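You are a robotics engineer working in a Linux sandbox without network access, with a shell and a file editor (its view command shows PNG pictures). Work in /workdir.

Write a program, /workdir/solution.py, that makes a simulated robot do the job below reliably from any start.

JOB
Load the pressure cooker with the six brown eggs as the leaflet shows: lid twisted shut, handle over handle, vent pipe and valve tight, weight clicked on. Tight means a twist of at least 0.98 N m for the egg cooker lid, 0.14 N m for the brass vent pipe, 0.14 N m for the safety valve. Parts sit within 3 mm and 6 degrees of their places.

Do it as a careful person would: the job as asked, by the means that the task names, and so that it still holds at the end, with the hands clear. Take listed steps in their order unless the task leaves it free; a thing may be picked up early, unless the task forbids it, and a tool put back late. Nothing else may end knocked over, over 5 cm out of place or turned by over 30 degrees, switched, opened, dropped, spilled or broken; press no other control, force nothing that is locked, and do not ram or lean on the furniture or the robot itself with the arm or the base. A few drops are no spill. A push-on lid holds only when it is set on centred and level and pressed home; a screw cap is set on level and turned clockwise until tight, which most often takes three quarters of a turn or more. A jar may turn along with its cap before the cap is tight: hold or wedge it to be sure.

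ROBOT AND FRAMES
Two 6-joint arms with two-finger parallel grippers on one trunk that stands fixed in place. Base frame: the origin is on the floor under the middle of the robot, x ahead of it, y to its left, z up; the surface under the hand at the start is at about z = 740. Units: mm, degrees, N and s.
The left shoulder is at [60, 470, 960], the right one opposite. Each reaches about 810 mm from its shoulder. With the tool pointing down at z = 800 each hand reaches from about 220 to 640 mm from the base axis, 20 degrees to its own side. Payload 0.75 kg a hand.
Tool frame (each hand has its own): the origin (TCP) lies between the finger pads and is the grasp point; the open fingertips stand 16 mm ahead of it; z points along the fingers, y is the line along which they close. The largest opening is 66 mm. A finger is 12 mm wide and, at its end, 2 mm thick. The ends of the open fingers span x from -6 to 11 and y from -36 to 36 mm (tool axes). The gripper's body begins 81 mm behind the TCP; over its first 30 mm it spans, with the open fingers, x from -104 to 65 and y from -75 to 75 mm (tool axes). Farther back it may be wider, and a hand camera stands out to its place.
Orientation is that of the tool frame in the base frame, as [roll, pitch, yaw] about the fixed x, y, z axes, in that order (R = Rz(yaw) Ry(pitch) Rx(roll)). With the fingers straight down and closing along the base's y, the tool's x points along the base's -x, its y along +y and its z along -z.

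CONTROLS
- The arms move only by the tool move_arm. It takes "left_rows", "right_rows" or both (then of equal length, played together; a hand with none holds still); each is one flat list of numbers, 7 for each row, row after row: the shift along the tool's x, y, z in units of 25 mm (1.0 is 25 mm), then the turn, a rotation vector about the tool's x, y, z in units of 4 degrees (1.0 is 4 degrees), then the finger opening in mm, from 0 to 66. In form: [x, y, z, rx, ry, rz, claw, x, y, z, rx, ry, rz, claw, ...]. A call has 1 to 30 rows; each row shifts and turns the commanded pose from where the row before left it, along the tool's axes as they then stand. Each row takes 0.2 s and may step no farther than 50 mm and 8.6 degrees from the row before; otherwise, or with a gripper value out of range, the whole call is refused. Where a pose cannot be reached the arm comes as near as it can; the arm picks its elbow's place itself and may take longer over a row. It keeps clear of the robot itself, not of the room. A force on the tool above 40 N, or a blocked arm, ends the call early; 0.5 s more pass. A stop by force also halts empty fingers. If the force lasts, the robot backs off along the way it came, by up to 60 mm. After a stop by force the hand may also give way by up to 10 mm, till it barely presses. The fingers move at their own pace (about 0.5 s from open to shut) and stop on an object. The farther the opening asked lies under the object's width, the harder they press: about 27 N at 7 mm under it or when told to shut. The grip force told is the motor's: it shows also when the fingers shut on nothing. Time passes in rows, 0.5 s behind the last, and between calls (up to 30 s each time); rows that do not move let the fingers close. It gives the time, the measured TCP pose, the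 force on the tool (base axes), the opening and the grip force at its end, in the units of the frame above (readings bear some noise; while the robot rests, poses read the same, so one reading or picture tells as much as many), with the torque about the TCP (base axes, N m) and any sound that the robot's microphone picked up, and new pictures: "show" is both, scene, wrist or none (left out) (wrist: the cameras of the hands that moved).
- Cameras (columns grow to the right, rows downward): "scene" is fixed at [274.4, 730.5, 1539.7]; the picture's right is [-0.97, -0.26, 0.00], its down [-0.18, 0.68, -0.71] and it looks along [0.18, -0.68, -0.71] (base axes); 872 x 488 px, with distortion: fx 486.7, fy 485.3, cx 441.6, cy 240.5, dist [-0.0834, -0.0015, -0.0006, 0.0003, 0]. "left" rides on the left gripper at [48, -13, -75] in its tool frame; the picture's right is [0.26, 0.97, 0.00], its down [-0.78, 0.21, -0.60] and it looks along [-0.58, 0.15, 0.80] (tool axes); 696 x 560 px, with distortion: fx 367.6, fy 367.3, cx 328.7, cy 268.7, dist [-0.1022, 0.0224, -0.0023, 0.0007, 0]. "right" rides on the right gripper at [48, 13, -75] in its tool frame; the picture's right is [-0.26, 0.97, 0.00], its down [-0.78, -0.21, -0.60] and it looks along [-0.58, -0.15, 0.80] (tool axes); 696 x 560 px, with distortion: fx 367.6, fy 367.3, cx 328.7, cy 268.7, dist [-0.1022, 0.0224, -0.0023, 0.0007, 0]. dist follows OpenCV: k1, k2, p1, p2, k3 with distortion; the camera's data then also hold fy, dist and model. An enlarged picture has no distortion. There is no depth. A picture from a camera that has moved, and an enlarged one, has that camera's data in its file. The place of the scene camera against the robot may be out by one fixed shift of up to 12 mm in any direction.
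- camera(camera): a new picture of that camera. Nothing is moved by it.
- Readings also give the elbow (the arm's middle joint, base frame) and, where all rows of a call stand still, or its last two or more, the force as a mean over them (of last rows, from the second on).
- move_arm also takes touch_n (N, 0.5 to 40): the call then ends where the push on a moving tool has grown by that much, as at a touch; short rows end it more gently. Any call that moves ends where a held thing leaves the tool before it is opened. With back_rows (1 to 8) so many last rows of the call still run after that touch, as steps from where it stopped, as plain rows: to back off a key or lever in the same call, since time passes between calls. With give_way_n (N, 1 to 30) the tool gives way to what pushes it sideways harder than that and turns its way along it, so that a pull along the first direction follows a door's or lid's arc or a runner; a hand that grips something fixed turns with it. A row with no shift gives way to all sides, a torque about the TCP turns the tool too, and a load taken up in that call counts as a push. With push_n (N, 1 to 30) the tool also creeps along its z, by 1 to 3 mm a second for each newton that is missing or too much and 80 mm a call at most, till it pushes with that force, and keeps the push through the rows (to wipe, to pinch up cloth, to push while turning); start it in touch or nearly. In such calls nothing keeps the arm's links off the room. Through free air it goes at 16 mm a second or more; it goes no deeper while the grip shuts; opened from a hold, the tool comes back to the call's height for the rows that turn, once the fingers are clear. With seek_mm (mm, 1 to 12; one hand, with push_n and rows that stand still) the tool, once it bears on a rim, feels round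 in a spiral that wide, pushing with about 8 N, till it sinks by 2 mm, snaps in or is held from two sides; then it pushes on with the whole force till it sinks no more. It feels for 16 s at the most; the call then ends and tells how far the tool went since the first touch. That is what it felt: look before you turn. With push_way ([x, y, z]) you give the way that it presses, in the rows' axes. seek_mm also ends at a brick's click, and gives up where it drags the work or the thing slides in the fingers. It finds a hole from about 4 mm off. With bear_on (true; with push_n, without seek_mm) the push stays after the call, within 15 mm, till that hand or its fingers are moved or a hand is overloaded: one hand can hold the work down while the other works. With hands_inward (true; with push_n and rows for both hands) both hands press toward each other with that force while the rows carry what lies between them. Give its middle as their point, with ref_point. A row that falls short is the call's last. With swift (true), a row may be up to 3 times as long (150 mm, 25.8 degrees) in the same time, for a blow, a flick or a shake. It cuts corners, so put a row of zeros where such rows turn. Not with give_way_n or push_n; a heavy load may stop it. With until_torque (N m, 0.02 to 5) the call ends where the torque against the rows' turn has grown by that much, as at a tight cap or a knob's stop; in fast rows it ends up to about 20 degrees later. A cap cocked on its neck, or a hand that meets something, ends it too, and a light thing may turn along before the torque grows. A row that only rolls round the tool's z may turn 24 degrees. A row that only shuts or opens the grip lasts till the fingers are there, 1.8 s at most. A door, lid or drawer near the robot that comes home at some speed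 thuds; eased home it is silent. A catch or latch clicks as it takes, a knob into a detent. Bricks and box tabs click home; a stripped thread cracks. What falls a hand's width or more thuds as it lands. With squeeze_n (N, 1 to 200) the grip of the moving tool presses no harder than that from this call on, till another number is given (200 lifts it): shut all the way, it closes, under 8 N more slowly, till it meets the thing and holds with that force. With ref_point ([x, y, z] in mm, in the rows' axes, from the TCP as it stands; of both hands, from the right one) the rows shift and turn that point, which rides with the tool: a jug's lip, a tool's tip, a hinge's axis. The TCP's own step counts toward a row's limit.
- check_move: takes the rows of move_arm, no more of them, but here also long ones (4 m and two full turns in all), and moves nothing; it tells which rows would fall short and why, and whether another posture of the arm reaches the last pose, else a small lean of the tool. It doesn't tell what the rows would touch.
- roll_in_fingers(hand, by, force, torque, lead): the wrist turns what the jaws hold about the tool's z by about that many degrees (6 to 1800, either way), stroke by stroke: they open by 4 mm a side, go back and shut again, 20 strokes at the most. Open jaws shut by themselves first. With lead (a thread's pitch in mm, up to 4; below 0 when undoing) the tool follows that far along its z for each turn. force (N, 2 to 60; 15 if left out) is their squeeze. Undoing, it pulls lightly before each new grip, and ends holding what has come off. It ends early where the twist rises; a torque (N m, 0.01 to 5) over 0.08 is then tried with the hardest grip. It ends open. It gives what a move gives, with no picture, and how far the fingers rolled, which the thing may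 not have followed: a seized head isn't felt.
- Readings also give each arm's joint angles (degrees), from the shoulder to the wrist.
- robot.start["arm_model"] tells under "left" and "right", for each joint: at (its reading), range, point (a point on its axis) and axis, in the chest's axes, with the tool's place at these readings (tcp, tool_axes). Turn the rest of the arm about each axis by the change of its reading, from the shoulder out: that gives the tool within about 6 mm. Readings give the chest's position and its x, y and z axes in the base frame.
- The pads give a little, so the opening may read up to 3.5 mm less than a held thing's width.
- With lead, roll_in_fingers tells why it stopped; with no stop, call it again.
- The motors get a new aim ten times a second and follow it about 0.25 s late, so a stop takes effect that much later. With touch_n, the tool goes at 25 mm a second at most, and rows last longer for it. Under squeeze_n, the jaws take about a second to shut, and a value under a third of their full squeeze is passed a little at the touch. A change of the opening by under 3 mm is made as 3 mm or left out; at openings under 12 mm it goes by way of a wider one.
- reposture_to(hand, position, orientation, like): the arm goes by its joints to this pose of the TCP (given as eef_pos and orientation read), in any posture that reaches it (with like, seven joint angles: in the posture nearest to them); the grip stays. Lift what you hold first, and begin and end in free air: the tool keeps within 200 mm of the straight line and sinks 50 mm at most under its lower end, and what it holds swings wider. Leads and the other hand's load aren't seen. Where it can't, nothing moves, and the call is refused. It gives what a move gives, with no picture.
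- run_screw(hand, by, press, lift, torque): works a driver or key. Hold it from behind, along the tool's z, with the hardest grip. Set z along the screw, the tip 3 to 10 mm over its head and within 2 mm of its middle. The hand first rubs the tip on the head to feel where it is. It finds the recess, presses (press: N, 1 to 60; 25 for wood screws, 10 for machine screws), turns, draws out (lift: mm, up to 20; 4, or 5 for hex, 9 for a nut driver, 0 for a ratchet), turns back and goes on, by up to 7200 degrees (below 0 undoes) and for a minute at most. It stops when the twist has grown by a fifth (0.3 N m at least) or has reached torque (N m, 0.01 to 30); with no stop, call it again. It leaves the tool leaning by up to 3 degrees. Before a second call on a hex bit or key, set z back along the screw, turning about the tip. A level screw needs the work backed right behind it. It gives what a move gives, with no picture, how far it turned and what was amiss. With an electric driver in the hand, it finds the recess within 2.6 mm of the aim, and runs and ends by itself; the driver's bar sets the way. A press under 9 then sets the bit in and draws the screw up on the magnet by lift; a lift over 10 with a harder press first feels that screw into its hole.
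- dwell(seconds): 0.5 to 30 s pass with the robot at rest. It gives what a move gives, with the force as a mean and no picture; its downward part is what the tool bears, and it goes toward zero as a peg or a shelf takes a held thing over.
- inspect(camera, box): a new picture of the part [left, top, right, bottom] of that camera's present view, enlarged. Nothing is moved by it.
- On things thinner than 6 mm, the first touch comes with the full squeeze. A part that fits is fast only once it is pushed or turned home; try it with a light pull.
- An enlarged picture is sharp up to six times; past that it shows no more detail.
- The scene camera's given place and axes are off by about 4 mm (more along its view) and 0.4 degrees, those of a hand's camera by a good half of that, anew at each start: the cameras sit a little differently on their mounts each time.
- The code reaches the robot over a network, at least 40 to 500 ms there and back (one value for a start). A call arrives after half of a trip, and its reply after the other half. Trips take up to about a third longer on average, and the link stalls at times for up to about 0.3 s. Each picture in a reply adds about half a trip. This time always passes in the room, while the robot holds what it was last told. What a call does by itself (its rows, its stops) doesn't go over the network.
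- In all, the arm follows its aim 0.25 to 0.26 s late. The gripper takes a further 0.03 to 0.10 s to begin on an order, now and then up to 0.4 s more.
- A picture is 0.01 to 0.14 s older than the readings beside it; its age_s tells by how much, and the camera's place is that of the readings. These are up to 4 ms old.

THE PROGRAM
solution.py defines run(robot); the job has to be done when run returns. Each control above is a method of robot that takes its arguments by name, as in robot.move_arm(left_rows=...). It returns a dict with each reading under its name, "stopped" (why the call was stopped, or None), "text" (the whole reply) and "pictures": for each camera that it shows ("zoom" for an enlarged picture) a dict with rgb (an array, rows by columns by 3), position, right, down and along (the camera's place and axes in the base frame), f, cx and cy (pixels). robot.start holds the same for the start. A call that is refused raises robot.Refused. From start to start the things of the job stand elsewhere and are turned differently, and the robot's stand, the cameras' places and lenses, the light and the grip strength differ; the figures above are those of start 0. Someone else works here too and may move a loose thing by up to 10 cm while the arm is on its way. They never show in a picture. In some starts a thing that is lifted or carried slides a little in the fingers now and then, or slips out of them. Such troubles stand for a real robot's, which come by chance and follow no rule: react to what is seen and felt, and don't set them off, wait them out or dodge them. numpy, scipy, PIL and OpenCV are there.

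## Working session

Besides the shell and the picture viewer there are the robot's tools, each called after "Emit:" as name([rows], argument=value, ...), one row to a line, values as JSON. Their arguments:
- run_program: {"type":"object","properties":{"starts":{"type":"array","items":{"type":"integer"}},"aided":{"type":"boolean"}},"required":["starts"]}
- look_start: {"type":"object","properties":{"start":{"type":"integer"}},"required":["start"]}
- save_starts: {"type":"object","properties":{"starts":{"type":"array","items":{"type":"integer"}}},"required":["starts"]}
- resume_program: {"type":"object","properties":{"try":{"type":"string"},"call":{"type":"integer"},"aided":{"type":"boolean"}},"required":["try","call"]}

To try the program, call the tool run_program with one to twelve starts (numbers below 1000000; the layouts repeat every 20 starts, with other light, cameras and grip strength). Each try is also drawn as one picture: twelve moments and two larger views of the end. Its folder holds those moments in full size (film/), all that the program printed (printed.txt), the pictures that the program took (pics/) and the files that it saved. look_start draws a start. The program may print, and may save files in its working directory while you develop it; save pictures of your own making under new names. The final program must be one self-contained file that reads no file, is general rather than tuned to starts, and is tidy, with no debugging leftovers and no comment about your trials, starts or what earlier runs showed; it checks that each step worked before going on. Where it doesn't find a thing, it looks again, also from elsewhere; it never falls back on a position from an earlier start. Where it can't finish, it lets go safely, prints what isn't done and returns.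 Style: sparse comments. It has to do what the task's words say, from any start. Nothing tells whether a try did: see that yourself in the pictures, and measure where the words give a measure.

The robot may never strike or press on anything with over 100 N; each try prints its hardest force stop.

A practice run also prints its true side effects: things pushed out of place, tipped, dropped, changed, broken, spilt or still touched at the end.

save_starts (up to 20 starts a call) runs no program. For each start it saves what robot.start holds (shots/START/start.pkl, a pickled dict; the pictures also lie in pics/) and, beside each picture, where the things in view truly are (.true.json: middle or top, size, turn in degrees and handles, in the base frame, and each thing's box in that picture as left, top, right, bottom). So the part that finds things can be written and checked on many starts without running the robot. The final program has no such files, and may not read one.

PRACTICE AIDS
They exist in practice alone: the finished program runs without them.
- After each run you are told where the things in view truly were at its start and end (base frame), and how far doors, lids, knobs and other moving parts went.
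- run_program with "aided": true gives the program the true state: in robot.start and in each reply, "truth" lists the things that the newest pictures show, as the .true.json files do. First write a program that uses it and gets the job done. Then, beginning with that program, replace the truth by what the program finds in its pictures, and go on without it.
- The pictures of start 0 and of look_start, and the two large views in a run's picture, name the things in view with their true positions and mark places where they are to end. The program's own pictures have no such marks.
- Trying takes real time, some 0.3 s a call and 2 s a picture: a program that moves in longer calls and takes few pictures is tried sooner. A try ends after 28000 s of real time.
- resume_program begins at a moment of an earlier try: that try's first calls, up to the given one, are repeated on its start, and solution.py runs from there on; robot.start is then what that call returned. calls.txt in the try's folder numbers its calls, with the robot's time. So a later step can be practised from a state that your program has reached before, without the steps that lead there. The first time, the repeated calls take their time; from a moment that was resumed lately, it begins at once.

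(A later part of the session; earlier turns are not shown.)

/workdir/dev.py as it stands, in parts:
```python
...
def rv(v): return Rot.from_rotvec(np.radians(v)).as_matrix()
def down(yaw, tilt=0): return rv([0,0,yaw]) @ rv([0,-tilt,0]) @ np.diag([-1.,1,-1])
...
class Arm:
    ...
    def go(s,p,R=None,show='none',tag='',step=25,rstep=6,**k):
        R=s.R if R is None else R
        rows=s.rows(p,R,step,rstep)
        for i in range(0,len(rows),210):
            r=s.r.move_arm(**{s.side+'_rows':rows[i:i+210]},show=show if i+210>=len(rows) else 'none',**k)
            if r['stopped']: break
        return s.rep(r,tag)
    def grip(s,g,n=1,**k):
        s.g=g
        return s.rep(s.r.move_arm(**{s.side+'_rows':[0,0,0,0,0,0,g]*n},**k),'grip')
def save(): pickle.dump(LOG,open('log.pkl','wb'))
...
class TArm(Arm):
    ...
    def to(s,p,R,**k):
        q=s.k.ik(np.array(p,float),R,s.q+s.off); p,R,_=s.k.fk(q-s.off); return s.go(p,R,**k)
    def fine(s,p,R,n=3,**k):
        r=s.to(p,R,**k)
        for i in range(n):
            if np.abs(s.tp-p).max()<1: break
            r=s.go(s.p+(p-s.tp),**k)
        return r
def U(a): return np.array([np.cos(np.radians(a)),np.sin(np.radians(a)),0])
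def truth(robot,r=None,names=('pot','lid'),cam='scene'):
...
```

```bash
cd /workdir; grep -v "^      true" runs/012_start0/printed.txt | cut -c1-200
```

```text
   TRUTH lid [435.8 127.8 896. ] 279.0 tilt 1 [866.0, 927.0] {}
   TRUTH pot [434.7 129.5 802. ] 219.0 tilt 0 [752.0, 852.0] {}
tw left 44.2 cmd [433.3  61.9 915.2] err [  1.5   2.5 -16.5] [1.2 0.8 0.9] F [9.6, -10.7, -4.0] [-0.17, -0.01, 0.1] gap 27.7 26.8 None []
   TRUTH lid [436.1 130.3 882. ] 265.0 tilt 2 [849.0, 915.0] {}
   TRUTH pot [434.7 129.5 802. ] 219.0 tilt 0 [752.0, 852.0] {}
 left 45.2 cmd [431.9  61.1 907.2] err [  0.8   3.1 -15.2] [1.3 0.8 0.6] F [10.1, -11.9, -3.5] [-0.08, 0.09, 0.02] gap 27.7 26.9 None []
   TRUTH lid [434.1 130.3 875. ] 265.0 tilt 2 [843.0, 907.0] {}
   TRUTH pot [434.7 129.5 802. ] 219.0 tilt 0 [752.0, 852.0] {}
 left 46.3 cmd [432.5  60.3 899.2] err [ 0.8  1.9 -8.1] [0.9 0.4 0.4] F [5.4, -5.7, -1.2] [0.04, 0.19, 0.01] gap 27.7 27.6 None []
   TRUTH lid [435.1 128.3 874. ] 265.0 tilt 1 [843.0, 904.0] {}
   TRUTH pot [434.7 129.5 802. ] 219.0 tilt 0 [752.0, 852.0] {}
 left 48.0 cmd [432.5  60.3 883.2] err [0.6 1.9 3.9] [ 0.5 -0.1  0.5] F [3.4, -3.2, 10.1] [0.04, 0.37, 0.09] gap 27.7 27.1 None []
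   TRUTH lid [435.1 128.3 870. ] 265.0 tilt 1 [841.0, 899.0] {}
   TRUTH pot [434.7 128.5 802. ] 219.0 tilt 0 [752.0, 852.0] {}
tw left 49.3 cmd [428.8  60.8 883.2] err [3.1 1.8 3.5] [-0.   0.   1.9] F [4.2, -7.1, 8.6] [0.19, 0.28, 0.64] gap 27.7 26.9 None []
   TRUTH lid [435.1 128.2 869. ] 264.0 tilt 0 [842.0, 896.0] {}
   TRUTH pot [435.7 127.5 802. ] 219.0 tilt 0 [752.0, 852.0] {}
tw left 50.6 cmd [425.1  61.4 883.2] err [4.2 1.7 3.3] [-0.4 -0.3  2.4] F [5.9, -7.9, 8.1] [0.13, 0.55, 0.64] gap 27.7 27.0 None []
   TRUTH lid [435.1 127.9 869. ] 262.0 tilt 0 [842.0, 896.0] {}
   TRUTH pot [435.7 127.5 802. ] 219.0 tilt 0 [752.0, 852.0] {}
tw left 51.9 cmd [421.5  62.3 883.2] err [4.4 1.5 3.2] [-0.4 -0.3  2.4] F [7.8, -7.5, 6.8] [0.06, 0.56, 0.71] gap 27.7 27.1 None []
   TRUTH lid [435.2 127.4 869. ] 259.0 tilt 0 [842.0, 896.0] {}
   TRUTH pot [435.7 127.5 802. ] 219.0 tilt 0 [752.0, 852.0] {}
tw left 53.1 cmd [417.9  63.4 883.2] err [5.1 0.9 2.9] [-0.4 -0.3  2.6] F [7.4, -7.6, 6.9] [0.08, 0.58, 0.78] gap 28.1 26.8 None []
   TRUTH lid [436.2 127.8 869. ] 256.0 tilt 0 [842.0, 896.0] {}
   TRUTH pot [435.7 127.5 802. ] 219.0 tilt 0 [752.0, 852.0] {}
tw left 54.4 cmd [414.4  64.6 883.2] err [6.1 0.7 2.6] [-0.6 -0.3  2.7] F [8.1, -8.9, 5.5] [0.05, 0.56, 0.78] gap 28.1 27.5 None []
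   TRUTH lid [435.1 127.2 869. ] 254.0 tilt 0 [842.0, 896.0] {}
   TRUTH pot [435.7 127.5 802. ] 219.0 tilt 0 [752.0, 852.0] {}
tw left 55.7 cmd [410.9  66.1 883.2] err [6.4 0.2 2.5] [-0.8 -0.5  2.6] F [9.1, -10.3, 4.9] [0.1, 0.71, 0.75] gap 28.1 27.2 None []
   TRUTH lid [435.  127.3 869. ] 251.0 tilt 0 [842.0, 896.0] {}
   TRUTH pot [435.7 127.5 802. ] 219.0 tilt 0 [752.0, 852.0] {}
tw left 57.0 cmd [407.6  67.8 883.2] err [ 6.5 -0.3  2.4] [-0.9 -0.3  2.8] F [8.0, -8.6, 4.0] [-0.2, 0.26, 0.9] gap 28.5 26.8 None []
   TRUTH lid [435.9 127.2 869. ] 248.0 tilt 0 [842.0, 896.0] {}
   TRUTH pot [435.2 126.9 802. ] 218.0 tilt 0 [752.0, 852.0] {}
tw left 58.3 cmd [404.3  69.6 883.2] err [ 7.3 -1.   2.2] [-1.  -0.7  2.8] F [8.3, -8.1, 3.2] [-0.27, 0.22, 0.86] gap 28.9 26.9 None []
   TRUTH lid [435.8 127.4 869. ] 246.0 tilt 0 [842.0, 896.0] {}
   TRUTH pot [435.2 126.9 802. ] 218.0 tilt 0 [752.0, 852.0] {}
tw left 59.6 cmd [401.2  71.7 883.2] err [ 7.1 -1.4  1.8] [-0.8 -0.5  2.7] F [8.0, -9.3, 4.2] [-0.18, 0.2, 0.82] gap 28.9 27.5 None []
   TRUTH lid [434.6 127.1 869. ] 243.0 tilt 0 [842.0, 896.0] {}
   TRUTH pot [435.2 126.9 802. ] 218.0 tilt 0 [752.0, 852.0] {}
tw left 60.9 cmd [398.2  73.9 883.2] err [ 7.  -1.9  1.8] [-1.1 -0.5  2.3] F [11.0, -12.7, 3.9] [0.21, 0.45, 0.75] gap 29.3 27.4 None []
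   TRUTH lid [434.2 127.7 869. ] 240.0 tilt 0 [842.0, 896.0] {}
   TRUTH pot [434.2 127.9 802. ] 218.0 tilt 0 [752.0, 852.0] {}
tw left 62.2 cmd [395.3  76.3 883.2] err [ 7.  -2.   1.6] [-1.2 -0.6  2.7] F [10.7, -14.3, 2.6] [0.01, 0.39, 0.98] gap 30.0 27.2 None []
   TRUTH lid [431.2 128.7 869. ] 240.0 tilt 0 [842.0, 896.0] {}
   TRUTH pot [431.2 128.9 802. ] 218.0 tilt 0 [752.0, 852.0] {}
tw left 63.7 cmd [392.6  78.8 883.2] err [ 7.4 -2.   1.3] [-1.3 -0.7  3. ] F [10.3, -12.7, 1.3] [-0.09, 0.42, 1.02] gap 31.2 27.0 None []
   TRUTH lid [428.4 131.2 869. ] 241.0 tilt 0 [842.0, 896.0] {}
   TRUTH pot [428.2 130.9 802. ] 218.0 tilt 0 [752.0, 852.0] {}
 left 64.8 cmd [392.6  78.8 883.2] err [ 7.3 -2.   1.4] [-1.3 -0.7  2.9] F [10.7, -12.5, 1.0] [-0.11, 0.34, 1.02] gap 31.2 27.0 None []
```

```bash
cd /workdir
cat > solution.py <<'E'
import sys; sys.path.insert(0,'/workdir')
from dev import *
Z=np.array([0,0,1.])
def run(robot):
    L=TArm(robot,'left'); R=TArm(robot,'right')
    L.p=np.array([450.3,62.6,915.2]); 
    t=truth(robot); c,a=t['pot']; c[2]=0
    R.grip(50,2); R.fine(c+U(a)*205+833*Z,down(a-180,22),n=1); R.grip(0,2)
    t=truth(robot); c,a=t['pot']; c[2]=0
    cc=L.p+65*U(100)
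    M=rv([0,0,a+28-t['lid'][1]]); L.go(cc+M@(L.p-cc)+12*Z,M@L.R,tag='tw',rstep=2.5)
    for i in range(2):
        t=truth(robot); d=t['pot'][0]-t['lid'][0]; d[2]=0
        L.go(L.p+d-14*Z); cc+=d
    truth(robot)
    L.go(L.p-16*Z,step=4); truth(robot)
    for i in range(4):
        M=rv([0,0,-5]); cc[2]=L.p[2]
        L.go(cc+M@(L.p-cc),M@L.R,tag='tw',rstep=2.5); truth(robot)
    L.go(L.p,show='both'); robot.camera(camera='right')
    L.go(L.p+4*Z); L.grip(66,2); L.go(L.p+60*Z)
    R.grip(66,2); R.go(R.p+U(a)*80); R.to([280,-200,950],down(50))
    t=truth(robot); c,a=t['pot']; c[2]=0; b=t['lid'][1]; m=(a+b)/2
    L.fine(c+U(m)*145+915*Z,down(m-180),n=2,show='wrist')
    L.fine(c+U(m)*145+842*Z,down(m-180),n=1,step=6,show='wrist')
    truth(robot)
    for f in (3,5,7,9,12,16,21,27):
        L.grip(0,5,squeeze_n=f); truth(robot)
    L.go(L.p,show='both')
    L.grip(66,2); truth(robot); L.go(L.p+100*Z,show='both')
    save()
E
```

```text
(no output)
```

Emit:
resume_program(try="010_start0", call=29, aided=true)

```text
start 0: the program ran to its end; ended at 102 s after 57 calls; force stops 0; side effects: pc lid is still touched; picture: runs/013_start0/film.png
truly, at the start (base frame, mm): egg rack middle [570.0, -275.0, 797.0], turned -90.0 degrees; brown egg middle [433.0, -270.0, 785.0], turned -90.0 degrees; brown egg middle [433.0, -335.0, 785.0], turned -90.0 degrees; brown egg middle [433.0, -400.0, 785.0], turned -90.0 degrees; brown egg middle [371.0, -270.0, 785.0], turned -90.0 degrees; brown egg middle [371.0, -335.0, 785.0], turned -90.0 degrees; brown egg middle [371.0, -400.0, 785.0], turned -90.0 degrees; egg cooker lid middle [502.0, 237.0, 779.0], turned -55.0 degrees; brass vent pipe middle [380.0, 370.0, 777.0], turned -90.0 degrees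; safety valve middle [380.0, 305.0, 768.0], turned -90.0 degrees; whistle weight middle [380.0, 240.0, 770.0], turned -90.0 degrees; egg cooker pot middle [508.0, -51.0, 802.0], turned -50.0 degrees; cooker parts board middle [500.0, -20.0, 754.0], turned -90.0 degrees
truly, at the end (base frame, mm): egg rack middle [570.0, -275.0, 797.0], turned -90.0 degrees; brown egg middle [433.0, -270.0, 785.0], turned -90.0 degrees; brown egg middle [433.0, -335.0, 785.0], turned -90.0 degrees; brown egg middle [433.0, -400.0, 785.0], turned -90.0 degrees; brown egg middle [371.0, -270.0, 785.0], turned -90.0 degrees; brown egg middle [371.0, -335.0, 785.0], turned -90.0 degrees; brown egg middle [371.0, -400.0, 785.0], turned -90.0 degrees; egg cooker lid middle [426.0, 161.0, 870.0], turned -44.0 degrees; brass vent pipe middle [380.0, 370.0, 777.0], turned -90.0 degrees; safety valve middle [380.0, 305.0, 768.0], turned -90.0 degrees; whistle weight middle [368.0, 279.0, 770.0], turned -74.0 degrees; egg cooker pot middle [424.0, 180.0, 802.0], turned -62.0 degrees; cooker parts board middle [500.0, -20.0, 754.0], turned -90.0 degrees
 []
   TRUTH lid [424.8 133.5 864. ] 231.0 tilt 38 [729.0, 998.0] {}
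   TRUTH pot [444.7 169.2 820. ] 217.0 tilt 38 [654.0, 986.0] {}
grip left 89.6 cmd [341.   19.2 833.7] err [-10.9   6.9 -15.5] [ 2.2  1.3 -0.5] F [-4.9, -4.7, 9.9] [-0.13, -0.11, -0.13] gap 30.0 6.9 None []
      true [329.6  24.5 825.9] [ 0.027 -0.043 -0.999] []
   TRUTH lid [424.8 133.5 864. ] 231.0 tilt 38 [729.0, 998.0] {}
   TRUTH pot [444.7 169.2 820. ] 217.0 tilt 38 [654.0, 986.0] {}
grip left 91.5 cmd [341.   19.2 833.7] err [-10.8   6.9 -15.5] [ 2.2  1.2 -0.5] F [-2.2, -10.9, 12.4] [0.32, 0.23, -0.07] gap 29.6 9.9 None []
      true [329.8  24.3 826.8] [ 0.028 -0.045 -0.999] []
   TRUTH lid [424.8 133.5 864. ] 231.0 tilt 38 [729.0, 998.0] {}
   TRUTH pot [444.7 169.2 820. ] 217.0 tilt 38 [654.0, 986.0] {}
grip left 93.4 cmd [341.   19.2 833.7] err [-10.8   6.9 -15.6] [ 2.2  1.2 -0.5] F [-2.9, -11.1, 11.9] [0.29, 0.22, -0.08] gap 29.6 15.9 None []
      true [329.9  24.  826.9] [ 0.029 -0.046 -0.998] []
   TRUTH lid [424.8 133.5 864. ] 231.0 tilt 38 [729.0, 998.0] {}
   TRUTH pot [444.7 169.2 820. ] 217.0 tilt 38 [654.0, 986.0] {}
grip left 95.2 cmd [341.   19.2 833.7] err [-10.8   6.9 -15.5] [ 2.2  1.2 -0.5] F [-1.8, -10.8, 11.5] [0.31, 0.28, -0.09] gap 29.6 16.5 None []
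      true [329.9  24.  826.9] [ 0.029 -0.046 -0.998] []
   TRUTH lid [424.8 133.5 864. ] 231.0 tilt 38 [729.0, 998.0] {}
   TRUTH pot [444.7 169.2 820. ] 217.0 tilt 38 [654.0, 986.0] {}
grip left 97.1 cmd [341.   19.2 833.7] err [-10.4   6.9 -15.2] [ 2.1  1.2 -0.4] F [-1.4, -10.1, 12.1] [0.25, 0.43, -0.1] gap 29.3 26.1 None []
      true [329.7  24.5 826.4] [ 0.028 -0.045 -0.999] []
   TRUTH lid [424.8 134.5 864. ] 231.0 tilt 38 [731.0, 998.0] {}
   TRUTH pot [444.7 169.2 820. ] 217.0 tilt 38 [655.0, 985.0] {}
 left 98.2 cmd [341.   19.2 833.7] err [-10.4   6.9 -15.2] [ 2.1  1.2 -0.4] F [-1.9, -11.1, 12.6] [0.27, 0.37, -0.11] gap 29.3 25.6 None []
      true [329.8  24.2 826.4] [ 0.029 -0.046 -0.998] []
grip left 99.6 cmd [341.   19.2 833.7] err [  7.5  31.5 -28.8] [4.9 2.  2. ] F [-2.7, 5.5, 2.6] [-0.07, -0.07, -0.11] gap 66.1 0.0 None []
      true [347.3  48.2 813. ] [ 0.015  0.003 -1.   ] []
   TRUTH lid [468.4 205.4 870. ] 225.0 tilt 0 [843.0, 897.0] {}
   TRUTH pot [468.2 205.  802. ] 207.0 tilt 0 [752.0, 852.0] {}
 left 101.3 cmd [348.5  50.7 904.9] err [  1.3   5.5 -23.1] [2.1 1.2 0.8] F [0.0, -0.5, -3.8] [-0.03, -0.14, 0.09] gap 66.1 0.2 None []
      true [347.7  54.1 889.8] [-0.011  0.034 -0.999] []
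```

```bash
cd /workdir; cat runs/013_start0/printed.txt | cut -c1-200
```

```text
   TRUTH lid [435.8 127.8 896. ] 279.0 tilt 1 [866.0, 927.0] {}
   TRUTH pot [434.7 129.5 802. ] 219.0 tilt 0 [752.0, 852.0] {}
grip right 43.4 cmd [272.    1.1 833.4] err [ 0.3  0.  -0.5] [-0.  -0.1 -0. ] F [3.5, 4.2, 0.7] [-0.06, 0.05, 0.04] gap 49.8 0.0 None []
      true [273.4  -0.9 832.3] [ 0.009 -0.003 -1.   ] []
 right 44.8 cmd [272.5   2.7 834.5] err [-1.9 -1.5 -7.3] [-1.2  0.4  0.2] F [4.1, 8.7, -3.1] [-0.05, 0.03, 0.01] gap 49.8 0.1 None []
      true [273.7  -1.  825.6] [ 0.284  0.217 -0.934] []
 right 45.6 cmd [274.2   4.2 841.9] err [ -4.1  -5.1 -13. ] [-1.7  0.5  0. ] F [-0.2, 0.5, -5.2] [0.1, -0.02, -0.07] gap 49.8 0.1 None []
      true [273.3  -3.3 827.1] [ 0.283  0.209 -0.936] []
grip right 46.9 cmd [274.2   4.2 841.9] err [ -4.   -4.  -11.5] [-1.6  0.6  0. ] F [2.2, 7.9, 0.0] [-0.22, 0.1, -0.17] gap 29.6 27.1 None []
      true [273.3  -1.8 829.3] [ 0.282  0.212 -0.936] []
   TRUTH lid [435.8 127.8 896. ] 279.0 tilt 1 [865.0, 926.0] {}
   TRUTH pot [434.2 130.2 802. ] 220.0 tilt 0 [752.0, 853.0] {}
tw left 50.4 cmd [415.7  65.9 927.2] err [  1.7   1.5 -16. ] [1.2 0.8 1. ] F [10.3, -12.4, -3.3] [-0.03, 0.06, 0.11] gap 27.7 27.3 None []
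      true [415.3  65.8 919.4] [-0.    -0.003 -1.   ] []
   TRUTH lid [438.  128.6 894. ] 249.0 tilt 1 [866.0, 923.0] {}
   TRUTH pot [434.2 130.2 802. ] 220.0 tilt 0 [752.0, 853.0] {}
 left 51.5 cmd [411.9  67.5 913.2] err [  0.9   0.6 -16.3] [1.2 0.9 0.5] F [11.0, -12.1, -4.9] [-0.02, 0.09, -0.05] gap 27.7 26.9 None []
      true [411.2  66.2 905.1] [-0.    -0.003 -1.   ] []
   TRUTH lid [433.  128.6 880. ] 249.0 tilt 1 [851.0, 908.0] {}
   TRUTH pot [434.2 130.2 802. ] 220.0 tilt 0 [752.0, 853.0] {}
 left 52.6 cmd [413.1  69.1 899.2] err [ -0.1  -0.1 -11.2] [0.9 0.4 0.2] F [8.0, -11.2, -2.4] [0.18, 0.16, -0.06] gap 27.7 27.1 None []
      true [411.3  67.1 896.1] [ 0.008 -0.007 -1.   ] []
   TRUTH lid [434.  129.6 871. ] 249.0 tilt 1 [841.0, 900.0] {}
   TRUTH pot [433.2 130.2 802. ] 220.0 tilt 0 [752.0, 853.0] {}
 left 54.2 cmd [413.1  69.1 883.2] err [ 0.3 -0.5  4.4] [ 0.1 -0.2  0.2] F [4.7, -5.5, 9.5] [0.37, 0.5, 0.05] gap 27.7 27.1 None []
      true [411.9  66.4 896.5] [ 0.021 -0.022 -1.   ] []
   TRUTH lid [434.  129.6 870. ] 249.0 tilt 1 [840.0, 900.0] {}
   TRUTH pot [433.2 130.2 802. ] 220.0 tilt 0 [752.0, 853.0] {}
tw left 55.5 cmd [407.9  71.3 883.2] err [ 2.4 -1.4  4. ] [-0.5 -0.2  1.8] F [5.6, -6.7, 7.1] [0.31, 0.52, 0.48] gap 27.7 26.5 None []
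      true [408.9  68.2 895.7] [ 0.021 -0.038 -0.999] []
   TRUTH lid [433.8 129.4 870. ] 246.0 tilt 1 [840.0, 900.0] {}
   TRUTH pot [433.2 130.2 802. ] 220.0 tilt 0 [752.0, 853.0] {}
tw left 56.8 cmd [402.9  74.  883.2] err [ 2.4 -1.5  3.9] [-0.3 -0.1  1.8] F [2.7, -5.9, 9.2] [-0.08, 0.41, 0.62] gap 27.7 27.3 None []
      true [403.7  70.5 895.8] [ 0.025 -0.039 -0.999] []
   TRUTH lid [434.4 129.2 870. ] 241.0 tilt 1 [839.0, 901.0] {}
   TRUTH pot [433.2 130.2 802. ] 220.0 tilt 0 [752.0, 853.0] {}
tw left 58.1 cmd [398.2  77.1 883.2] err [ 1.9 -1.7  4. ] [-0.4 -0.3  1.9] F [4.8, -7.2, 6.6] [0.15, 0.43, 0.48] gap 27.7 26.9 None []
      true [397.9  73.1 895.2] [ 0.029 -0.045 -0.999] []
   TRUTH lid [432.9 129.1 870. ] 237.0 tilt 1 [838.0, 902.0] {}
   TRUTH pot [433.2 130.2 802. ] 220.0 tilt 0 [752.0, 852.0] {}
tw left 59.4 cmd [393.7  80.7 883.2] err [ 4.1 -3.6  3.4] [-0.9 -0.4  2.4] F [6.0, -8.5, 5.1] [-0.09, 0.23, 0.86] gap 28.1 26.9 None []
      true [395.9  75.2 895. ] [ 0.033 -0.057 -0.998] []
   TRUTH lid [432.6 128.9 870. ] 235.0 tilt 1 [838.0, 902.0] {}
   TRUTH pot [433.7 129.5 802. ] 219.0 tilt 0 [752.0, 852.0] {}
 left 60.5 cmd [393.7  80.7 883.2] err [ 4.  -3.5  3.4] [-0.9 -0.4  2.4] F [7.3, -8.6, 4.2] [0.0, 0.3, 0.84] gap 28.1 27.6 None []
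      true [395.9  75.2 895. ] [ 0.033 -0.057 -0.998] []
 left 61.7 cmd [393.7  80.7 887.2] err [ 3.7 -3.4 -0.6] [-0.8 -0.3  2.2] F [5.0, -6.2, 1.5] [-0.36, 0.0, 0.7] gap 28.1 26.7 None []
      true [395.7  75.  895. ] [ 0.032 -0.058 -0.998] []
grip left 63.0 cmd [393.7  80.7 887.2] err [ 3.8 -1.4 -1.3] [-0.3 -0.6  0.8] F [6.1, -8.1, 1.4] [-0.06, 0.08, 0.12] gap 65.7 0.2 None []
      true [395.9  77.7 893.8] [ 0.036 -0.048 -0.998] []
 left 64.3 cmd [393.7  80.7 947.2] err [ -0.6   3.5 -13.3] [1.2 0.4 0.8] F [1.4, 0.3, -4.0] [-0.01, -0.12, 0.09] gap 66.1 0.0 None []
      true [390.4  82.8 941.6] [ 0.016 -0.024 -1.   ] []
grip right 65.9 cmd [274.2   4.2 841.9] err [ -6.3  -2.4 -10.6] [-1.4  0.4  0.4] F [-1.2, 0.6, -4.3] [0.12, -0.02, -0.03] gap 65.7 0.1 None []
      true [ 2.705e+02 -4.000e-01  8.294e+02] [ 0.282  0.214 -0.935] []
 right 67.4 cmd [212.9 -47.2 841.9] err [-0.7  1.  -4.3] [-0.9 -0.   0.2] F [2.1, 7.3, -3.1] [-0.09, 0.03, 0.05] gap 65.7 0.1 None []
      true [215.6 -47.8 836.2] [ 0.295  0.221 -0.93 ] []
 right 69.6 cmd [ 279.6 -198.9  949.4] err [-4.1  1.  -6.8] [-0.8  0.6  0. ] F [0.0, 0.7, -3.8] [0.03, -0.04, -0.07] gap 65.7 0.1 None []
      true [ 275.7 -199.2  943. ] [-0.009 -0.016 -1.   ] []
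   TRUTH lid [433.1 129.1 870. ] 239.0 tilt 0 [843.0, 897.0] {}
   TRUTH pot [432.6 128.8 802. ] 221.0 tilt 0 [752.0, 852.0] {}
 left 71.3 cmd [342.   19.4 906.4] err [ 0.   2.  -0.8] [ 0.2 -0.3 -0. ] F [-6.4, 9.5, -1.3] [-0.08, -0.02, -0.1] gap 66.1 0.1 None []
      true [339.1  19.8 913.8] [ 0.005  0.004 -1.   ] []
 left 72.2 cmd [342.3  17.4 907.6] err [ 1.   1.9 -0. ] [ 0.2 -0.3  0.1] F [-6.0, 10.0, -1.4] [-0.09, 0.04, -0.11] gap 66.1 0.0 None []
      true [340.8  17.7 915.9] [ 0.007  0.004 -1.   ] []
 left 73.2 cmd [340.8  17.4 906.7] err [2.5 1.8 1. ] [ 0.1 -0.4  0.3] F [-5.1, 9.5, -1.5] [-0.07, 0.02, -0.06] gap 66.1 0.0 None []
      true [340.8  17.7 915.9] [ 0.007  0.004 -1.   ] []
 left 76.6 cmd [340.9  20.  833.3] err [-10.6 -28.9  34.3] [-4.8 -2.5 -2.1] F [1.4, -13.3, 19.1] [-0.2, -0.37, -0.14] gap 66.1 0.0 None []
      true [328.7 -10.4 875.9] [ 0.044 -0.082 -0.996] []
 left 78.9 cmd [341.   19.2 833.7] err [-11.2   3.5 -13.6] [ 1.8  1.  -0.6] F [0.3, -13.7, 11.2] [-0.13, -0.12, -0.13] gap 66.1 0.1 None []
      true [329.3  21.  828.4] [ 0.03  -0.052 -0.998] []
   TRUTH lid [426.7 125.5 865. ] 236.0 tilt 38 [732.0, 998.0] {}
   TRUTH pot [442.6 161.8 820. ] 221.0 tilt 38 [657.0, 984.0] {}
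grip left 83.8 cmd [341.   19.2 833.7] err [-10.5   6.  -15.3] [ 2.   1.2 -0.5] F [-2.5, -8.4, 10.5] [0.06, -0.22, -0.16] gap 30.0 3.8 None []
      true [329.9  23.6 826.9] [ 0.029 -0.048 -0.998] []
   TRUTH lid [425.8 132.5 864. ] 231.0 tilt 38 [730.0, 998.0] {}
   TRUTH pot [444.7 168.2 820. ] 217.0 tilt 38 [655.0, 985.0] {}
grip left 85.7 cmd [341.   19.2 833.7] err [-10.5   6.1 -15.3] [ 2.   1.2 -0.4] F [-2.6, -8.6, 10.2] [0.1, -0.25, -0.19] gap 30.0 3.8 None []
      true [329.9  23.6 826.9] [ 0.029 -0.048 -0.998] []
   TRUTH lid [425.8 132.5 864. ] 231.0 tilt 38 [730.0, 998.0] {}
   TRUTH pot [444.7 168.2 820. ] 217.0 tilt 38 [655.0, 985.0] {}
grip left 87.6 cmd [341.   19.2 833.7] err [-10.9   6.9 -15.5] [ 2.2  1.2 -0.5] F [-5.2, -4.6, 10.2] [-0.11, -0.09, -0.08] gap 30.0 7.6 None []
      true [329.8  24.3 826.8] [ 0.028 -0.045 -0.999] []
   TRUTH lid [424.8 133.5 864. ] 231.0 tilt 38 [729.0, 998.0] {}
   TRUTH pot [444.7 169.2 820. ] 217.0 tilt 38 [654.0, 986.0] {}
grip left 89.6 cmd [341.   19.2 833.7] err [-10.9   6.9 -15.5] [ 2.2  1.3 -0.5] F [-4.9, -4.7, 9.9] [-0.13, -0.11, -0.13] gap 30.0 6.9 None []
      true [329.6  24.5 825.9] [ 0.027 -0.043 -0.999] []
   TRUTH lid [424.8 133.5 864. ] 231.0 tilt 38 [729.0, 998.0] {}
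   TRUTH pot [444.7 169.2 820. ] 217.0 tilt 38 [654.0, 986.0] {}
grip left 91.5 cmd [341.   19.2 833.7] err [-10.8   6.9 -15.5] [ 2.2  1.2 -0.5] F [-2.2, -10.9, 12.4] [0.32, 0.23, -0.07] gap 29.6 9.9 None []
      true [329.8  24.3 826.8] [ 0.028 -0.045 -0.999] []
   TRUTH lid [424.8 133.5 864. ] 231.0 tilt 38 [729.0, 998.0] {}
   TRUTH pot [444.7 169.2 820. ] 217.0 tilt 38 [654.0, 986.0] {}
grip left 93.4 cmd [341.   19.2 833.7] err [-10.8   6.9 -15.6] [ 2.2  1.2 -0.5] F [-2.9, -11.1, 11.9] [0.29, 0.22, -0.08] gap 29.6 15.9 None []
      true [329.9  24.  826.9] [ 0.029 -0.046 -0.998] []
   TRUTH lid [424.8 133.5 864. ] 231.0 tilt 38 [729.0, 998.0] {}
   TRUTH pot [444.7 169.2 820. ] 217.0 tilt 38 [654.0, 986.0] {}
grip left 95.2 cmd [341.   19.2 833.7] err [-10.8   6.9 -15.5] [ 2.2  1.2 -0.5] F [-1.8, -10.8, 11.5] [0.31, 0.28, -0.09] gap 29.6 16.5 None []
      true [329.9  24.  826.9] [ 0.029 -0.046 -0.998] []
   TRUTH lid [424.8 133.5 864. ] 231.0 tilt 38 [729.0, 998.0] {}
   TRUTH pot [444.7 169.2 820. ] 217.0 tilt 38 [654.0, 986.0] {}
grip left 97.1 cmd [341.   19.2 833.7] err [-10.4   6.9 -15.2] [ 2.1  1.2 -0.4] F [-1.4, -10.1, 12.1] [0.25, 0.43, -0.1] gap 29.3 26.1 None []
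      true [329.7  24.5 826.4] [ 0.028 -0.045 -0.999] []
   TRUTH lid [424.8 134.5 864. ] 231.0 tilt 38 [731.0, 998.0] {}
   TRUTH pot [444.7 169.2 820. ] 217.0 tilt 38 [655.0, 985.0] {}
 left 98.2 cmd [341.   19.2 833.7] err [-10.4   6.9 -15.2] [ 2.1  1.2 -0.4] F [-1.9, -11.1, 12.6] [0.27, 0.37, -0.11] gap 29.3 25.6 None []
      true [329.8  24.2 826.4] [ 0.029 -0.046 -0.998] []
grip left 99.6 cmd [341.   19.2 833.7] err [  7.5  31.5 -28.8] [4.9 2.  2. ] F [-2.7, 5.5, 2.6] [-0.07, -0.07, -0.11] gap 66.1 0.0 None []
      true [347.3  48.2 813. ] [ 0.015  0.003 -1.   ] []
   TRUTH lid [468.4 205.4 870. ] 225.0 tilt 0 [843.0, 897.0] {}
   TRUTH pot [468.2 205.  802. ] 207.0 tilt 0 [752.0, 852.0] {}
 left 101.3 cmd [348.5  50.7 904.9] err [  1.3   5.5 -23.1] [2.1 1.2 0.8] F [0.0, -0.5, -3.8] [-0.03, -0.14, 0.09] gap 66.1 0.2 None []
      true [347.7  54.1 889.8] [-0.011  0.034 -0.999] []
```

```bash
cd /workdir
sed -n 50,66p runs/013_start0/calls.txt; cat > solution.py <<'E'
import sys; sys.path.insert(0,'/workdir')
from dev import *
Z=np.array([0,0,1.])
def run(robot):
    L=TArm(robot,'left'); R=TArm(robot,'right')
    t=truth(robot); c,a=t['pot']; c[2]=0; b=t['lid'][1]
    r=170
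    L.fine(c+U(b)*r+925*Z,down(b-180),n=1)
    L.fine(c+U(b)*r+876*Z,down(b-180),n=1,step=8,show='wrist')
    cc=L.p-U(b)*r
    def turn(d):
        M=rv([0,0,d]); L.go(cc+M@(L.p-cc),M@L.R,tag='tw',rstep=1.5); return truth(robot)
    turn(9)
    for i in range(4): turn(2.5)
    turn(-14)
    for i in range(12): turn(-3)
    save()
E
```

```text
50 59.4 s move_arm
51 59.5 s camera
52 60.5 s move_arm
53 60.8 s camera
54 61.7 s move_arm
55 63.0 s move_arm
56 64.3 s move_arm
57 65.9 s move_arm
58 67.4 s move_arm
59 69.6 s move_arm
60 69.8 s camera
61 71.3 s move_arm
62 72.2 s move_arm
63 73.2 s move_arm
64 76.6 s move_arm
65 78.9 s move_arm
66 79.2 s camera
```

Emit:
resume_program(try="013_start0", call=59, aided=true)

```text
start 0: the program ran to its end; ended at 104 s after 41 calls; force stops 0; side effects: pc lid is still touched; picture: runs/014_start0/film.png
truly, at the start (base frame, mm): egg rack middle [570.0, -275.0, 797.0], turned -90.0 degrees; brown egg middle [433.0, -270.0, 785.0], turned -90.0 degrees; brown egg middle [433.0, -335.0, 785.0], turned -90.0 degrees; brown egg middle [433.0, -400.0, 785.0], turned -90.0 degrees; brown egg middle [371.0, -270.0, 785.0], turned -90.0 degrees; brown egg middle [371.0, -335.0, 785.0], turned -90.0 degrees; brown egg middle [371.0, -400.0, 785.0], turned -90.0 degrees; egg cooker lid middle [502.0, 237.0, 779.0], turned -55.0 degrees; brass vent pipe middle [380.0, 370.0, 777.0], turned -90.0 degrees; safety valve middle [380.0, 305.0, 768.0], turned -90.0 degrees; whistle weight middle [380.0, 240.0, 770.0], turned -90.0 degrees; egg cooker pot middle [508.0, -51.0, 802.0], turned -50.0 degrees; cooker parts board middle [500.0, -20.0, 754.0], turned -90.0 degrees
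truly, at the end (base frame, mm): egg rack middle [570.0, -275.0, 797.0], turned -90.0 degrees; brown egg middle [433.0, -270.0, 785.0], turned -90.0 degrees; brown egg middle [433.0, -335.0, 785.0], turned -90.0 degrees; brown egg middle [433.0, -400.0, 785.0], turned -90.0 degrees; brown egg middle [371.0, -270.0, 785.0], turned -90.0 degrees; brown egg middle [371.0, -335.0, 785.0], turned -90.0 degrees; brown egg middle [371.0, -400.0, 785.0], turned -90.0 degrees; egg cooker lid middle [368.0, 101.0, 869.0], turned -58.0 degrees; brass vent pipe middle [380.0, 370.0, 777.0], turned -90.0 degrees; safety valve middle [380.0, 305.0, 768.0], turned -90.0 degrees; whistle weight middle [380.0, 240.0, 770.0], turned -90.0 degrees; egg cooker pot middle [373.0, 113.0, 802.0], turned -68.0 degrees; cooker parts board middle [500.0, -20.0, 754.0], turned -90.0 degrees
 -3.5] F [6.5, -10.7, -2.9] [0.05, 0.04, 0.17] gap 66.1 0.1 None []
      true [311.2  15.1 861.4] [ 0.029 -0.021 -0.999] []
   TRUTH lid [427.6 127.8 869. ] 230.0 tilt 0 [842.0, 896.0] {}
   TRUTH pot [428.2 126.9 802. ] 218.0 tilt 0 [752.0, 852.0] {}
tw left 94.7 cmd [312.5  12.  849.5] err [-4.   9.3  3.8] [-0.7 -1.1 -3.3] F [7.7, -10.8, -2.0] [0.03, 0.03, 0.16] gap 66.1 0.0 None []
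      true [306.5  19.4 861.5] [ 0.035 -0.025 -0.999] []
   TRUTH lid [426.1 127.5 869. ] 228.0 tilt 0 [842.0, 896.0] {}
   TRUTH pot [427.2 126.5 802. ] 216.0 tilt 0 [752.0, 852.0] {}
tw left 96.2 cmd [306.2  18.4 849.5] err [-4.5 10.2  4.4] [-0.8 -0.9 -3.6] F [5.6, -11.3, -2.4] [-0.01, 0.06, 0.15] gap 66.1 0.0 None []
      true [299.6  27.1 861.4] [ 0.033 -0.029 -0.999] []
   TRUTH lid [424.4 128.4 869. ] 225.0 tilt 0 [842.0, 896.0] {}
   TRUTH pot [425.2 128.1 802. ] 214.0 tilt 0 [752.0, 852.0] {}
tw left 97.4 cmd [300.3  25.  849.5] err [-4.2 10.5  4.4] [-0.9 -1.  -3.8] F [6.0, -10.0, -2.6] [0.05, 0.04, 0.18] gap 66.1 0.0 None []
      true [294.1  34.3 861. ] [ 0.036 -0.033 -0.999] []
   TRUTH lid [423.5 128.1 869. ] 222.0 tilt 0 [842.0, 896.0] {}
   TRUTH pot [423.1 128.7 802. ] 212.0 tilt 0 [752.0, 852.0] {}
tw left 98.9 cmd [294.8  32.  849.5] err [-4.1 10.5  4.6] [-0.8 -1.1 -3.5] F [6.0, -9.2, -2.1] [0.03, 0.06, 0.13] gap 66.1 0.0 None []
      true [288.6  40.4 861.9] [ 0.041 -0.036 -0.998] []
   TRUTH lid [422.5 128.8 869. ] 219.0 tilt 0 [842.0, 896.0] {}
   TRUTH pot [422.4 128.5 802. ] 209.0 tilt 0 [752.0, 852.0] {}
tw left 100.2 cmd [289.6  39.2 849.5] err [-3.5 10.2  5.2] [-0.8 -1.  -3.6] F [5.8, -10.0, -1.2] [0.01, 0.04, 0.17] gap 66.1 0.0 None []
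      true [284.5  48.2 861.9] [ 0.042 -0.038 -0.998] []
   TRUTH lid [420.7 130.2 869. ] 217.0 tilt 0 [842.0, 896.0] {}
   TRUTH pot [421.2 130.  802. ] 207.0 tilt 0 [752.0, 852.0] {}
tw left 101.7 cmd [284.8  46.7 849.5] err [-3.4  9.6  5.6] [-0.7 -0.9 -4. ] F [4.6, -9.3, -2.2] [0.06, -0.03, 0.15] gap 66.1 0.0 None []
      true [279.3  55.  861.8] [ 0.04  -0.041 -0.998] []
   TRUTH lid [419.5 129.7 869. ] 214.0 tilt 0 [842.0, 896.0] {}
   TRUTH pot [419.  130.5 802. ] 205.0 tilt 0 [752.0, 852.0] {}
tw left 103.2 cmd [280.4  54.5 849.5] err [-3.8 10.4  5.5] [-0.9 -1.  -3.7] F [4.7, -9.4, -1.4] [0.0, 0.09, 0.2] gap 66.1 0.1 None []
      true [274.1  63.2 861.7] [ 0.043 -0.049 -0.998] []
   TRUTH lid [417.6 132.  869. ] 212.0 tilt 0 [842.0, 896.0] {}
   TRUTH pot [418.  131.2 802. ] 202.0 tilt 0 [752.0, 852.0] {}
```

```bash
cd /workdir; grep -v "^      true" runs/014_start0/printed.txt | cut -c1-150
```

```text
   TRUTH lid [433.1 129.1 870. ] 239.0 tilt 0 [843.0, 897.0] {}
   TRUTH pot [432.6 128.8 802. ] 221.0 tilt 0 [752.0, 852.0] {}
 left 71.5 cmd [347.1 -15.4 915.8] err [ 0.9  0.4 12.7] [-0.9 -0.8 -1. ] F [-6.9, 13.0, -2.0] [-0.03, 0.02, -0.11] gap 66.1 0.1 None []
 left 72.4 cmd [346.2 -16.1 903.9] err [ 3.8 -2.5 17.7] [-1.4 -1.  -0.6] F [0.9, -1.1, 1.8] [0.01, 0.11, -0.1] gap 66.1 0.0 None []
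 left 74.2 cmd [346.7 -14.9 866.8] err [ 3.8 -3.8 17.4] [-1.4 -1.2 -0.3] F [1.5, -0.7, 2.3] [0.03, -0.04, 0.09] gap 66.1 0.0 None []
 left 75.6 cmd [343.  -11.4 849.5] err [ 3.7 -2.4 10.5] [-0.8 -0.8 -0.6] F [4.6, -6.3, 0.7] [0.13, 0.01, -0.03] gap 66.1 0.0 None []
tw left 77.8 cmd [366.9 -23.3 849.5] err [-5.1 -5.1 12.3] [-0.6 -0.8 -1.6] F [-8.1, 15.1, -0.5] [-0.06, 0.04, -0.13] gap 66.1 0.1 None []
   TRUTH lid [433.1 129.1 870. ] 239.0 tilt 0 [843.0, 897.0] {}
   TRUTH pot [432.6 128.8 802. ] 221.0 tilt 0 [752.0, 852.0] {}
tw left 79.1 cmd [373.8 -26.  849.5] err [-6.6 -6.7 12.6] [-0.6 -0.8 -1.9] F [-9.2, 14.0, 1.1] [-0.01, -0.02, -0.13] gap 66.1 0.0 None []
   TRUTH lid [432.4 128.2 870. ] 241.0 tilt 0 [843.0, 897.0] {}
   TRUTH pot [432.5 128.1 802. ] 223.0 tilt 0 [752.0, 852.0] {}
tw left 80.4 cmd [380.8 -28.3 849.5] err [-5.8 -7.2 14.9] [-1.  -1.  -2.1] F [-2.3, 3.9, 2.3] [-0.02, 0.04, -0.07] gap 66.1 0.0 None []
   TRUTH lid [434.6 125.6 870. ] 244.0 tilt 0 [843.0, 897.0] {}
   TRUTH pot [433.7 125.9 802. ] 226.0 tilt 0 [752.0, 852.0] {}
tw left 81.5 cmd [388.  -30.3 849.5] err [-11.3  -2.8  10.3] [-0.4 -0.7 -4. ] F [-1.7, 1.4, 1.6] [-0.02, -0.07, -0.1] gap 66.1 0.0 None []
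   TRUTH lid [434.6 125.6 870. ] 244.0 tilt 0 [843.0, 897.0] {}
   TRUTH pot [434.7 125.9 802. ] 226.0 tilt 0 [752.0, 852.0] {}
tw left 82.8 cmd [395.2 -32.  849.5] err [-16.4   0.5  -1.6] [-0.1 -0.3 -5.2] F [1.1, -3.0, -2.8] [0.04, 0.09, -0.12] gap 66.1 0.1 None []
   TRUTH lid [433.7 126.  870. ] 245.0 tilt 0 [843.0, 897.0] {}
   TRUTH pot [434.7 124.9 802. ] 226.0 tilt 0 [752.0, 852.0] {}
tw left 85.7 cmd [356.  -18.5 849.5] err [-8.5  6.6  1.3] [-0.2 -0.4 -3.6] F [9.3, -12.9, -1.5] [0.05, 0.04, 0.14] gap 66.1 0.1 None []
   TRUTH lid [432.6 126.6 870. ] 244.0 tilt 0 [843.0, 897.0] {}
   TRUTH pot [433.7 125.9 802. ] 226.0 tilt 0 [752.0, 852.0] {}
tw left 87.2 cmd [348.1 -14.4 849.5] err [-5.7  7.1  1. ] [-0.3 -0.5 -3.7] F [9.6, -14.1, -2.3] [0.01, 0.08, 0.13] gap 66.1 0.0 None []
   TRUTH lid [433.4 126.2 870. ] 241.0 tilt 0 [843.0, 897.0] {}
   TRUTH pot [433.7 125.9 802. ] 226.0 tilt 0 [752.0, 852.0] {}
tw left 88.7 cmd [340.5  -9.9 849.5] err [-5.4  8.   1.4] [-0.3 -0.7 -3.5] F [8.2, -12.3, -1.5] [0.06, 0.07, 0.16] gap 66.1 0.0 None []
   TRUTH lid [433.  125.6 869. ] 238.0 tilt 0 [842.0, 896.0] {}
   TRUTH pot [433.3 126.3 802. ] 225.0 tilt 0 [752.0, 852.0] {}
tw left 90.2 cmd [333.   -5.  849.5] err [-5.1  9.3  2.3] [-0.4 -0.8 -3.7] F [8.2, -11.9, -1.3] [0.03, 0.11, 0.16] gap 66.1 0.1 None []
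   TRUTH lid [431.6 125.9 869. ] 235.0 tilt 0 [842.0, 896.0] {}
   TRUTH pot [431.5 127.1 802. ] 223.0 tilt 0 [752.0, 852.0] {}
tw left 91.7 cmd [3.259e+02 3.000e-01 8.495e+02] err [-5.6 10.5  3.2] [-0.6 -0.9 -3.4] F [7.0, -11.5, -2.1] [0.01, 0.09, 0.11] gap 66.1 0.2 None []
   TRUTH lid [429.2 127.7 869. ] 233.0 tilt 0 [842.0, 896.0] {}
   TRUTH pot [429.6 127.8 802. ] 221.0 tilt 0 [752.0, 852.0] {}
tw left 93.2 cmd [319.    6.  849.5] err [-5.7 11.1  3.8] [-0.6 -0.9 -3.5] F [6.5, -10.7, -2.9] [0.05, 0.04, 0.17] gap 66.1 0.1 None []
   TRUTH lid [427.6 127.8 869. ] 230.0 tilt 0 [842.0, 896.0] {}
   TRUTH pot [428.2 126.9 802. ] 218.0 tilt 0 [752.0, 852.0] {}
tw left 94.7 cmd [312.5  12.  849.5] err [-4.   9.3  3.8] [-0.7 -1.1 -3.3] F [7.7, -10.8, -2.0] [0.03, 0.03, 0.16] gap 66.1 0.0 None []
   TRUTH lid [426.1 127.5 869. ] 228.0 tilt 0 [842.0, 896.0] {}
   TRUTH pot [427.2 126.5 802. ] 216.0 tilt 0 [752.0, 852.0] {}
tw left 96.2 cmd [306.2  18.4 849.5] err [-4.5 10.2  4.4] [-0.8 -0.9 -3.6] F [5.6, -11.3, -2.4] [-0.01, 0.06, 0.15] gap 66.1 0.0 None []
   TRUTH lid [424.4 128.4 869. ] 225.0 tilt 0 [842.0, 896.0] {}
   TRUTH pot [425.2 128.1 802. ] 214.0 tilt 0 [752.0, 852.0] {}
tw left 97.4 cmd [300.3  25.  849.5] err [-4.2 10.5  4.4] [-0.9 -1.  -3.8] F [6.0, -10.0, -2.6] [0.05, 0.04, 0.18] gap 66.1 0.0 None []
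   TRUTH lid [423.5 128.1 869. ] 222.0 tilt 0 [842.0, 896.0] {}
   TRUTH pot [423.1 128.7 802. ] 212.0 tilt 0 [752.0, 852.0] {}
tw left 98.9 cmd [294.8  32.  849.5] err [-4.1 10.5  4.6] [-0.8 -1.1 -3.5] F [6.0, -9.2, -2.1] [0.03, 0.06, 0.13] gap 66.1 0.0 None []
   TRUTH lid [422.5 128.8 869. ] 219.0 tilt 0 [842.0, 896.0] {}
   TRUTH pot [422.4 128.5 802. ] 209.0 tilt 0 [752.0, 852.0] {}
tw left 100.2 cmd [289.6  39.2 849.5] err [-3.5 10.2  5.2] [-0.8 -1.  -3.6] F [5.8, -10.0, -1.2] [0.01, 0.04, 0.17] gap 66.1 0.0 None []
   TRUTH lid [420.7 130.2 869. ] 217.0 tilt 0 [842.0, 896.0] {}
   TRUTH pot [421.2 130.  802. ] 207.0 tilt 0 [752.0, 852.0] {}
tw left 101.7 cmd [284.8  46.7 849.5] err [-3.4  9.6  5.6] [-0.7 -0.9 -4. ] F [4.6, -9.3, -2.2] [0.06, -0.03, 0.15] gap 66.1 0.0 None []
   TRUTH lid [419.5 129.7 869. ] 214.0 tilt 0 [842.0, 896.0] {}
   TRUTH pot [419.  130.5 802. ] 205.0 tilt 0 [752.0, 852.0] {}
tw left 103.2 cmd [280.4  54.5 849.5] err [-3.8 10.4  5.5] [-0.9 -1.  -3.7] F [4.7, -9.4, -1.4] [0.0, 0.09, 0.2] gap 66.1 0.1 None []
   TRUTH lid [417.6 132.  869. ] 212.0 tilt 0 [842.0, 896.0] {}
   TRUTH pot [418.  131.2 802. ] 202.0 tilt 0 [752.0, 852.0] {}
```

```bash
cd /workdir; tail -2 runs/014_start0/calls.txt; cat > solution.py <<'E'
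import sys; sys.path.insert(0,'/workdir')
from dev import *
Z=np.array([0,0,1.])
def run(robot):
    L=TArm(robot,'left'); R=TArm(robot,'right')
    t=truth(robot); c,a=t['pot']; c[2]=0; b=t['lid'][1]; m=(a+b)/2
    r=140
    L.fine(c+U(m)*r+905*Z,down(m-180),n=2,show='wrist')
    L.fine(c+U(m)*r+842*Z,down(m-180),n=0,step=6,show='wrist')
    truth(robot)
    for f in (2,3,4,5,7,10,16):
        L.grip(0,5,squeeze_n=f); truth(robot)
    L.go(L.p,show='both')
    for i in range(6):
        L.go(L.p,L.R@rv([-4,0,0]),tag='roll'); truth(robot)
    L.go(L.p,show='both')
    save()
E
```

```text
99 103.2 s move_arm
100 103.4 s camera
```

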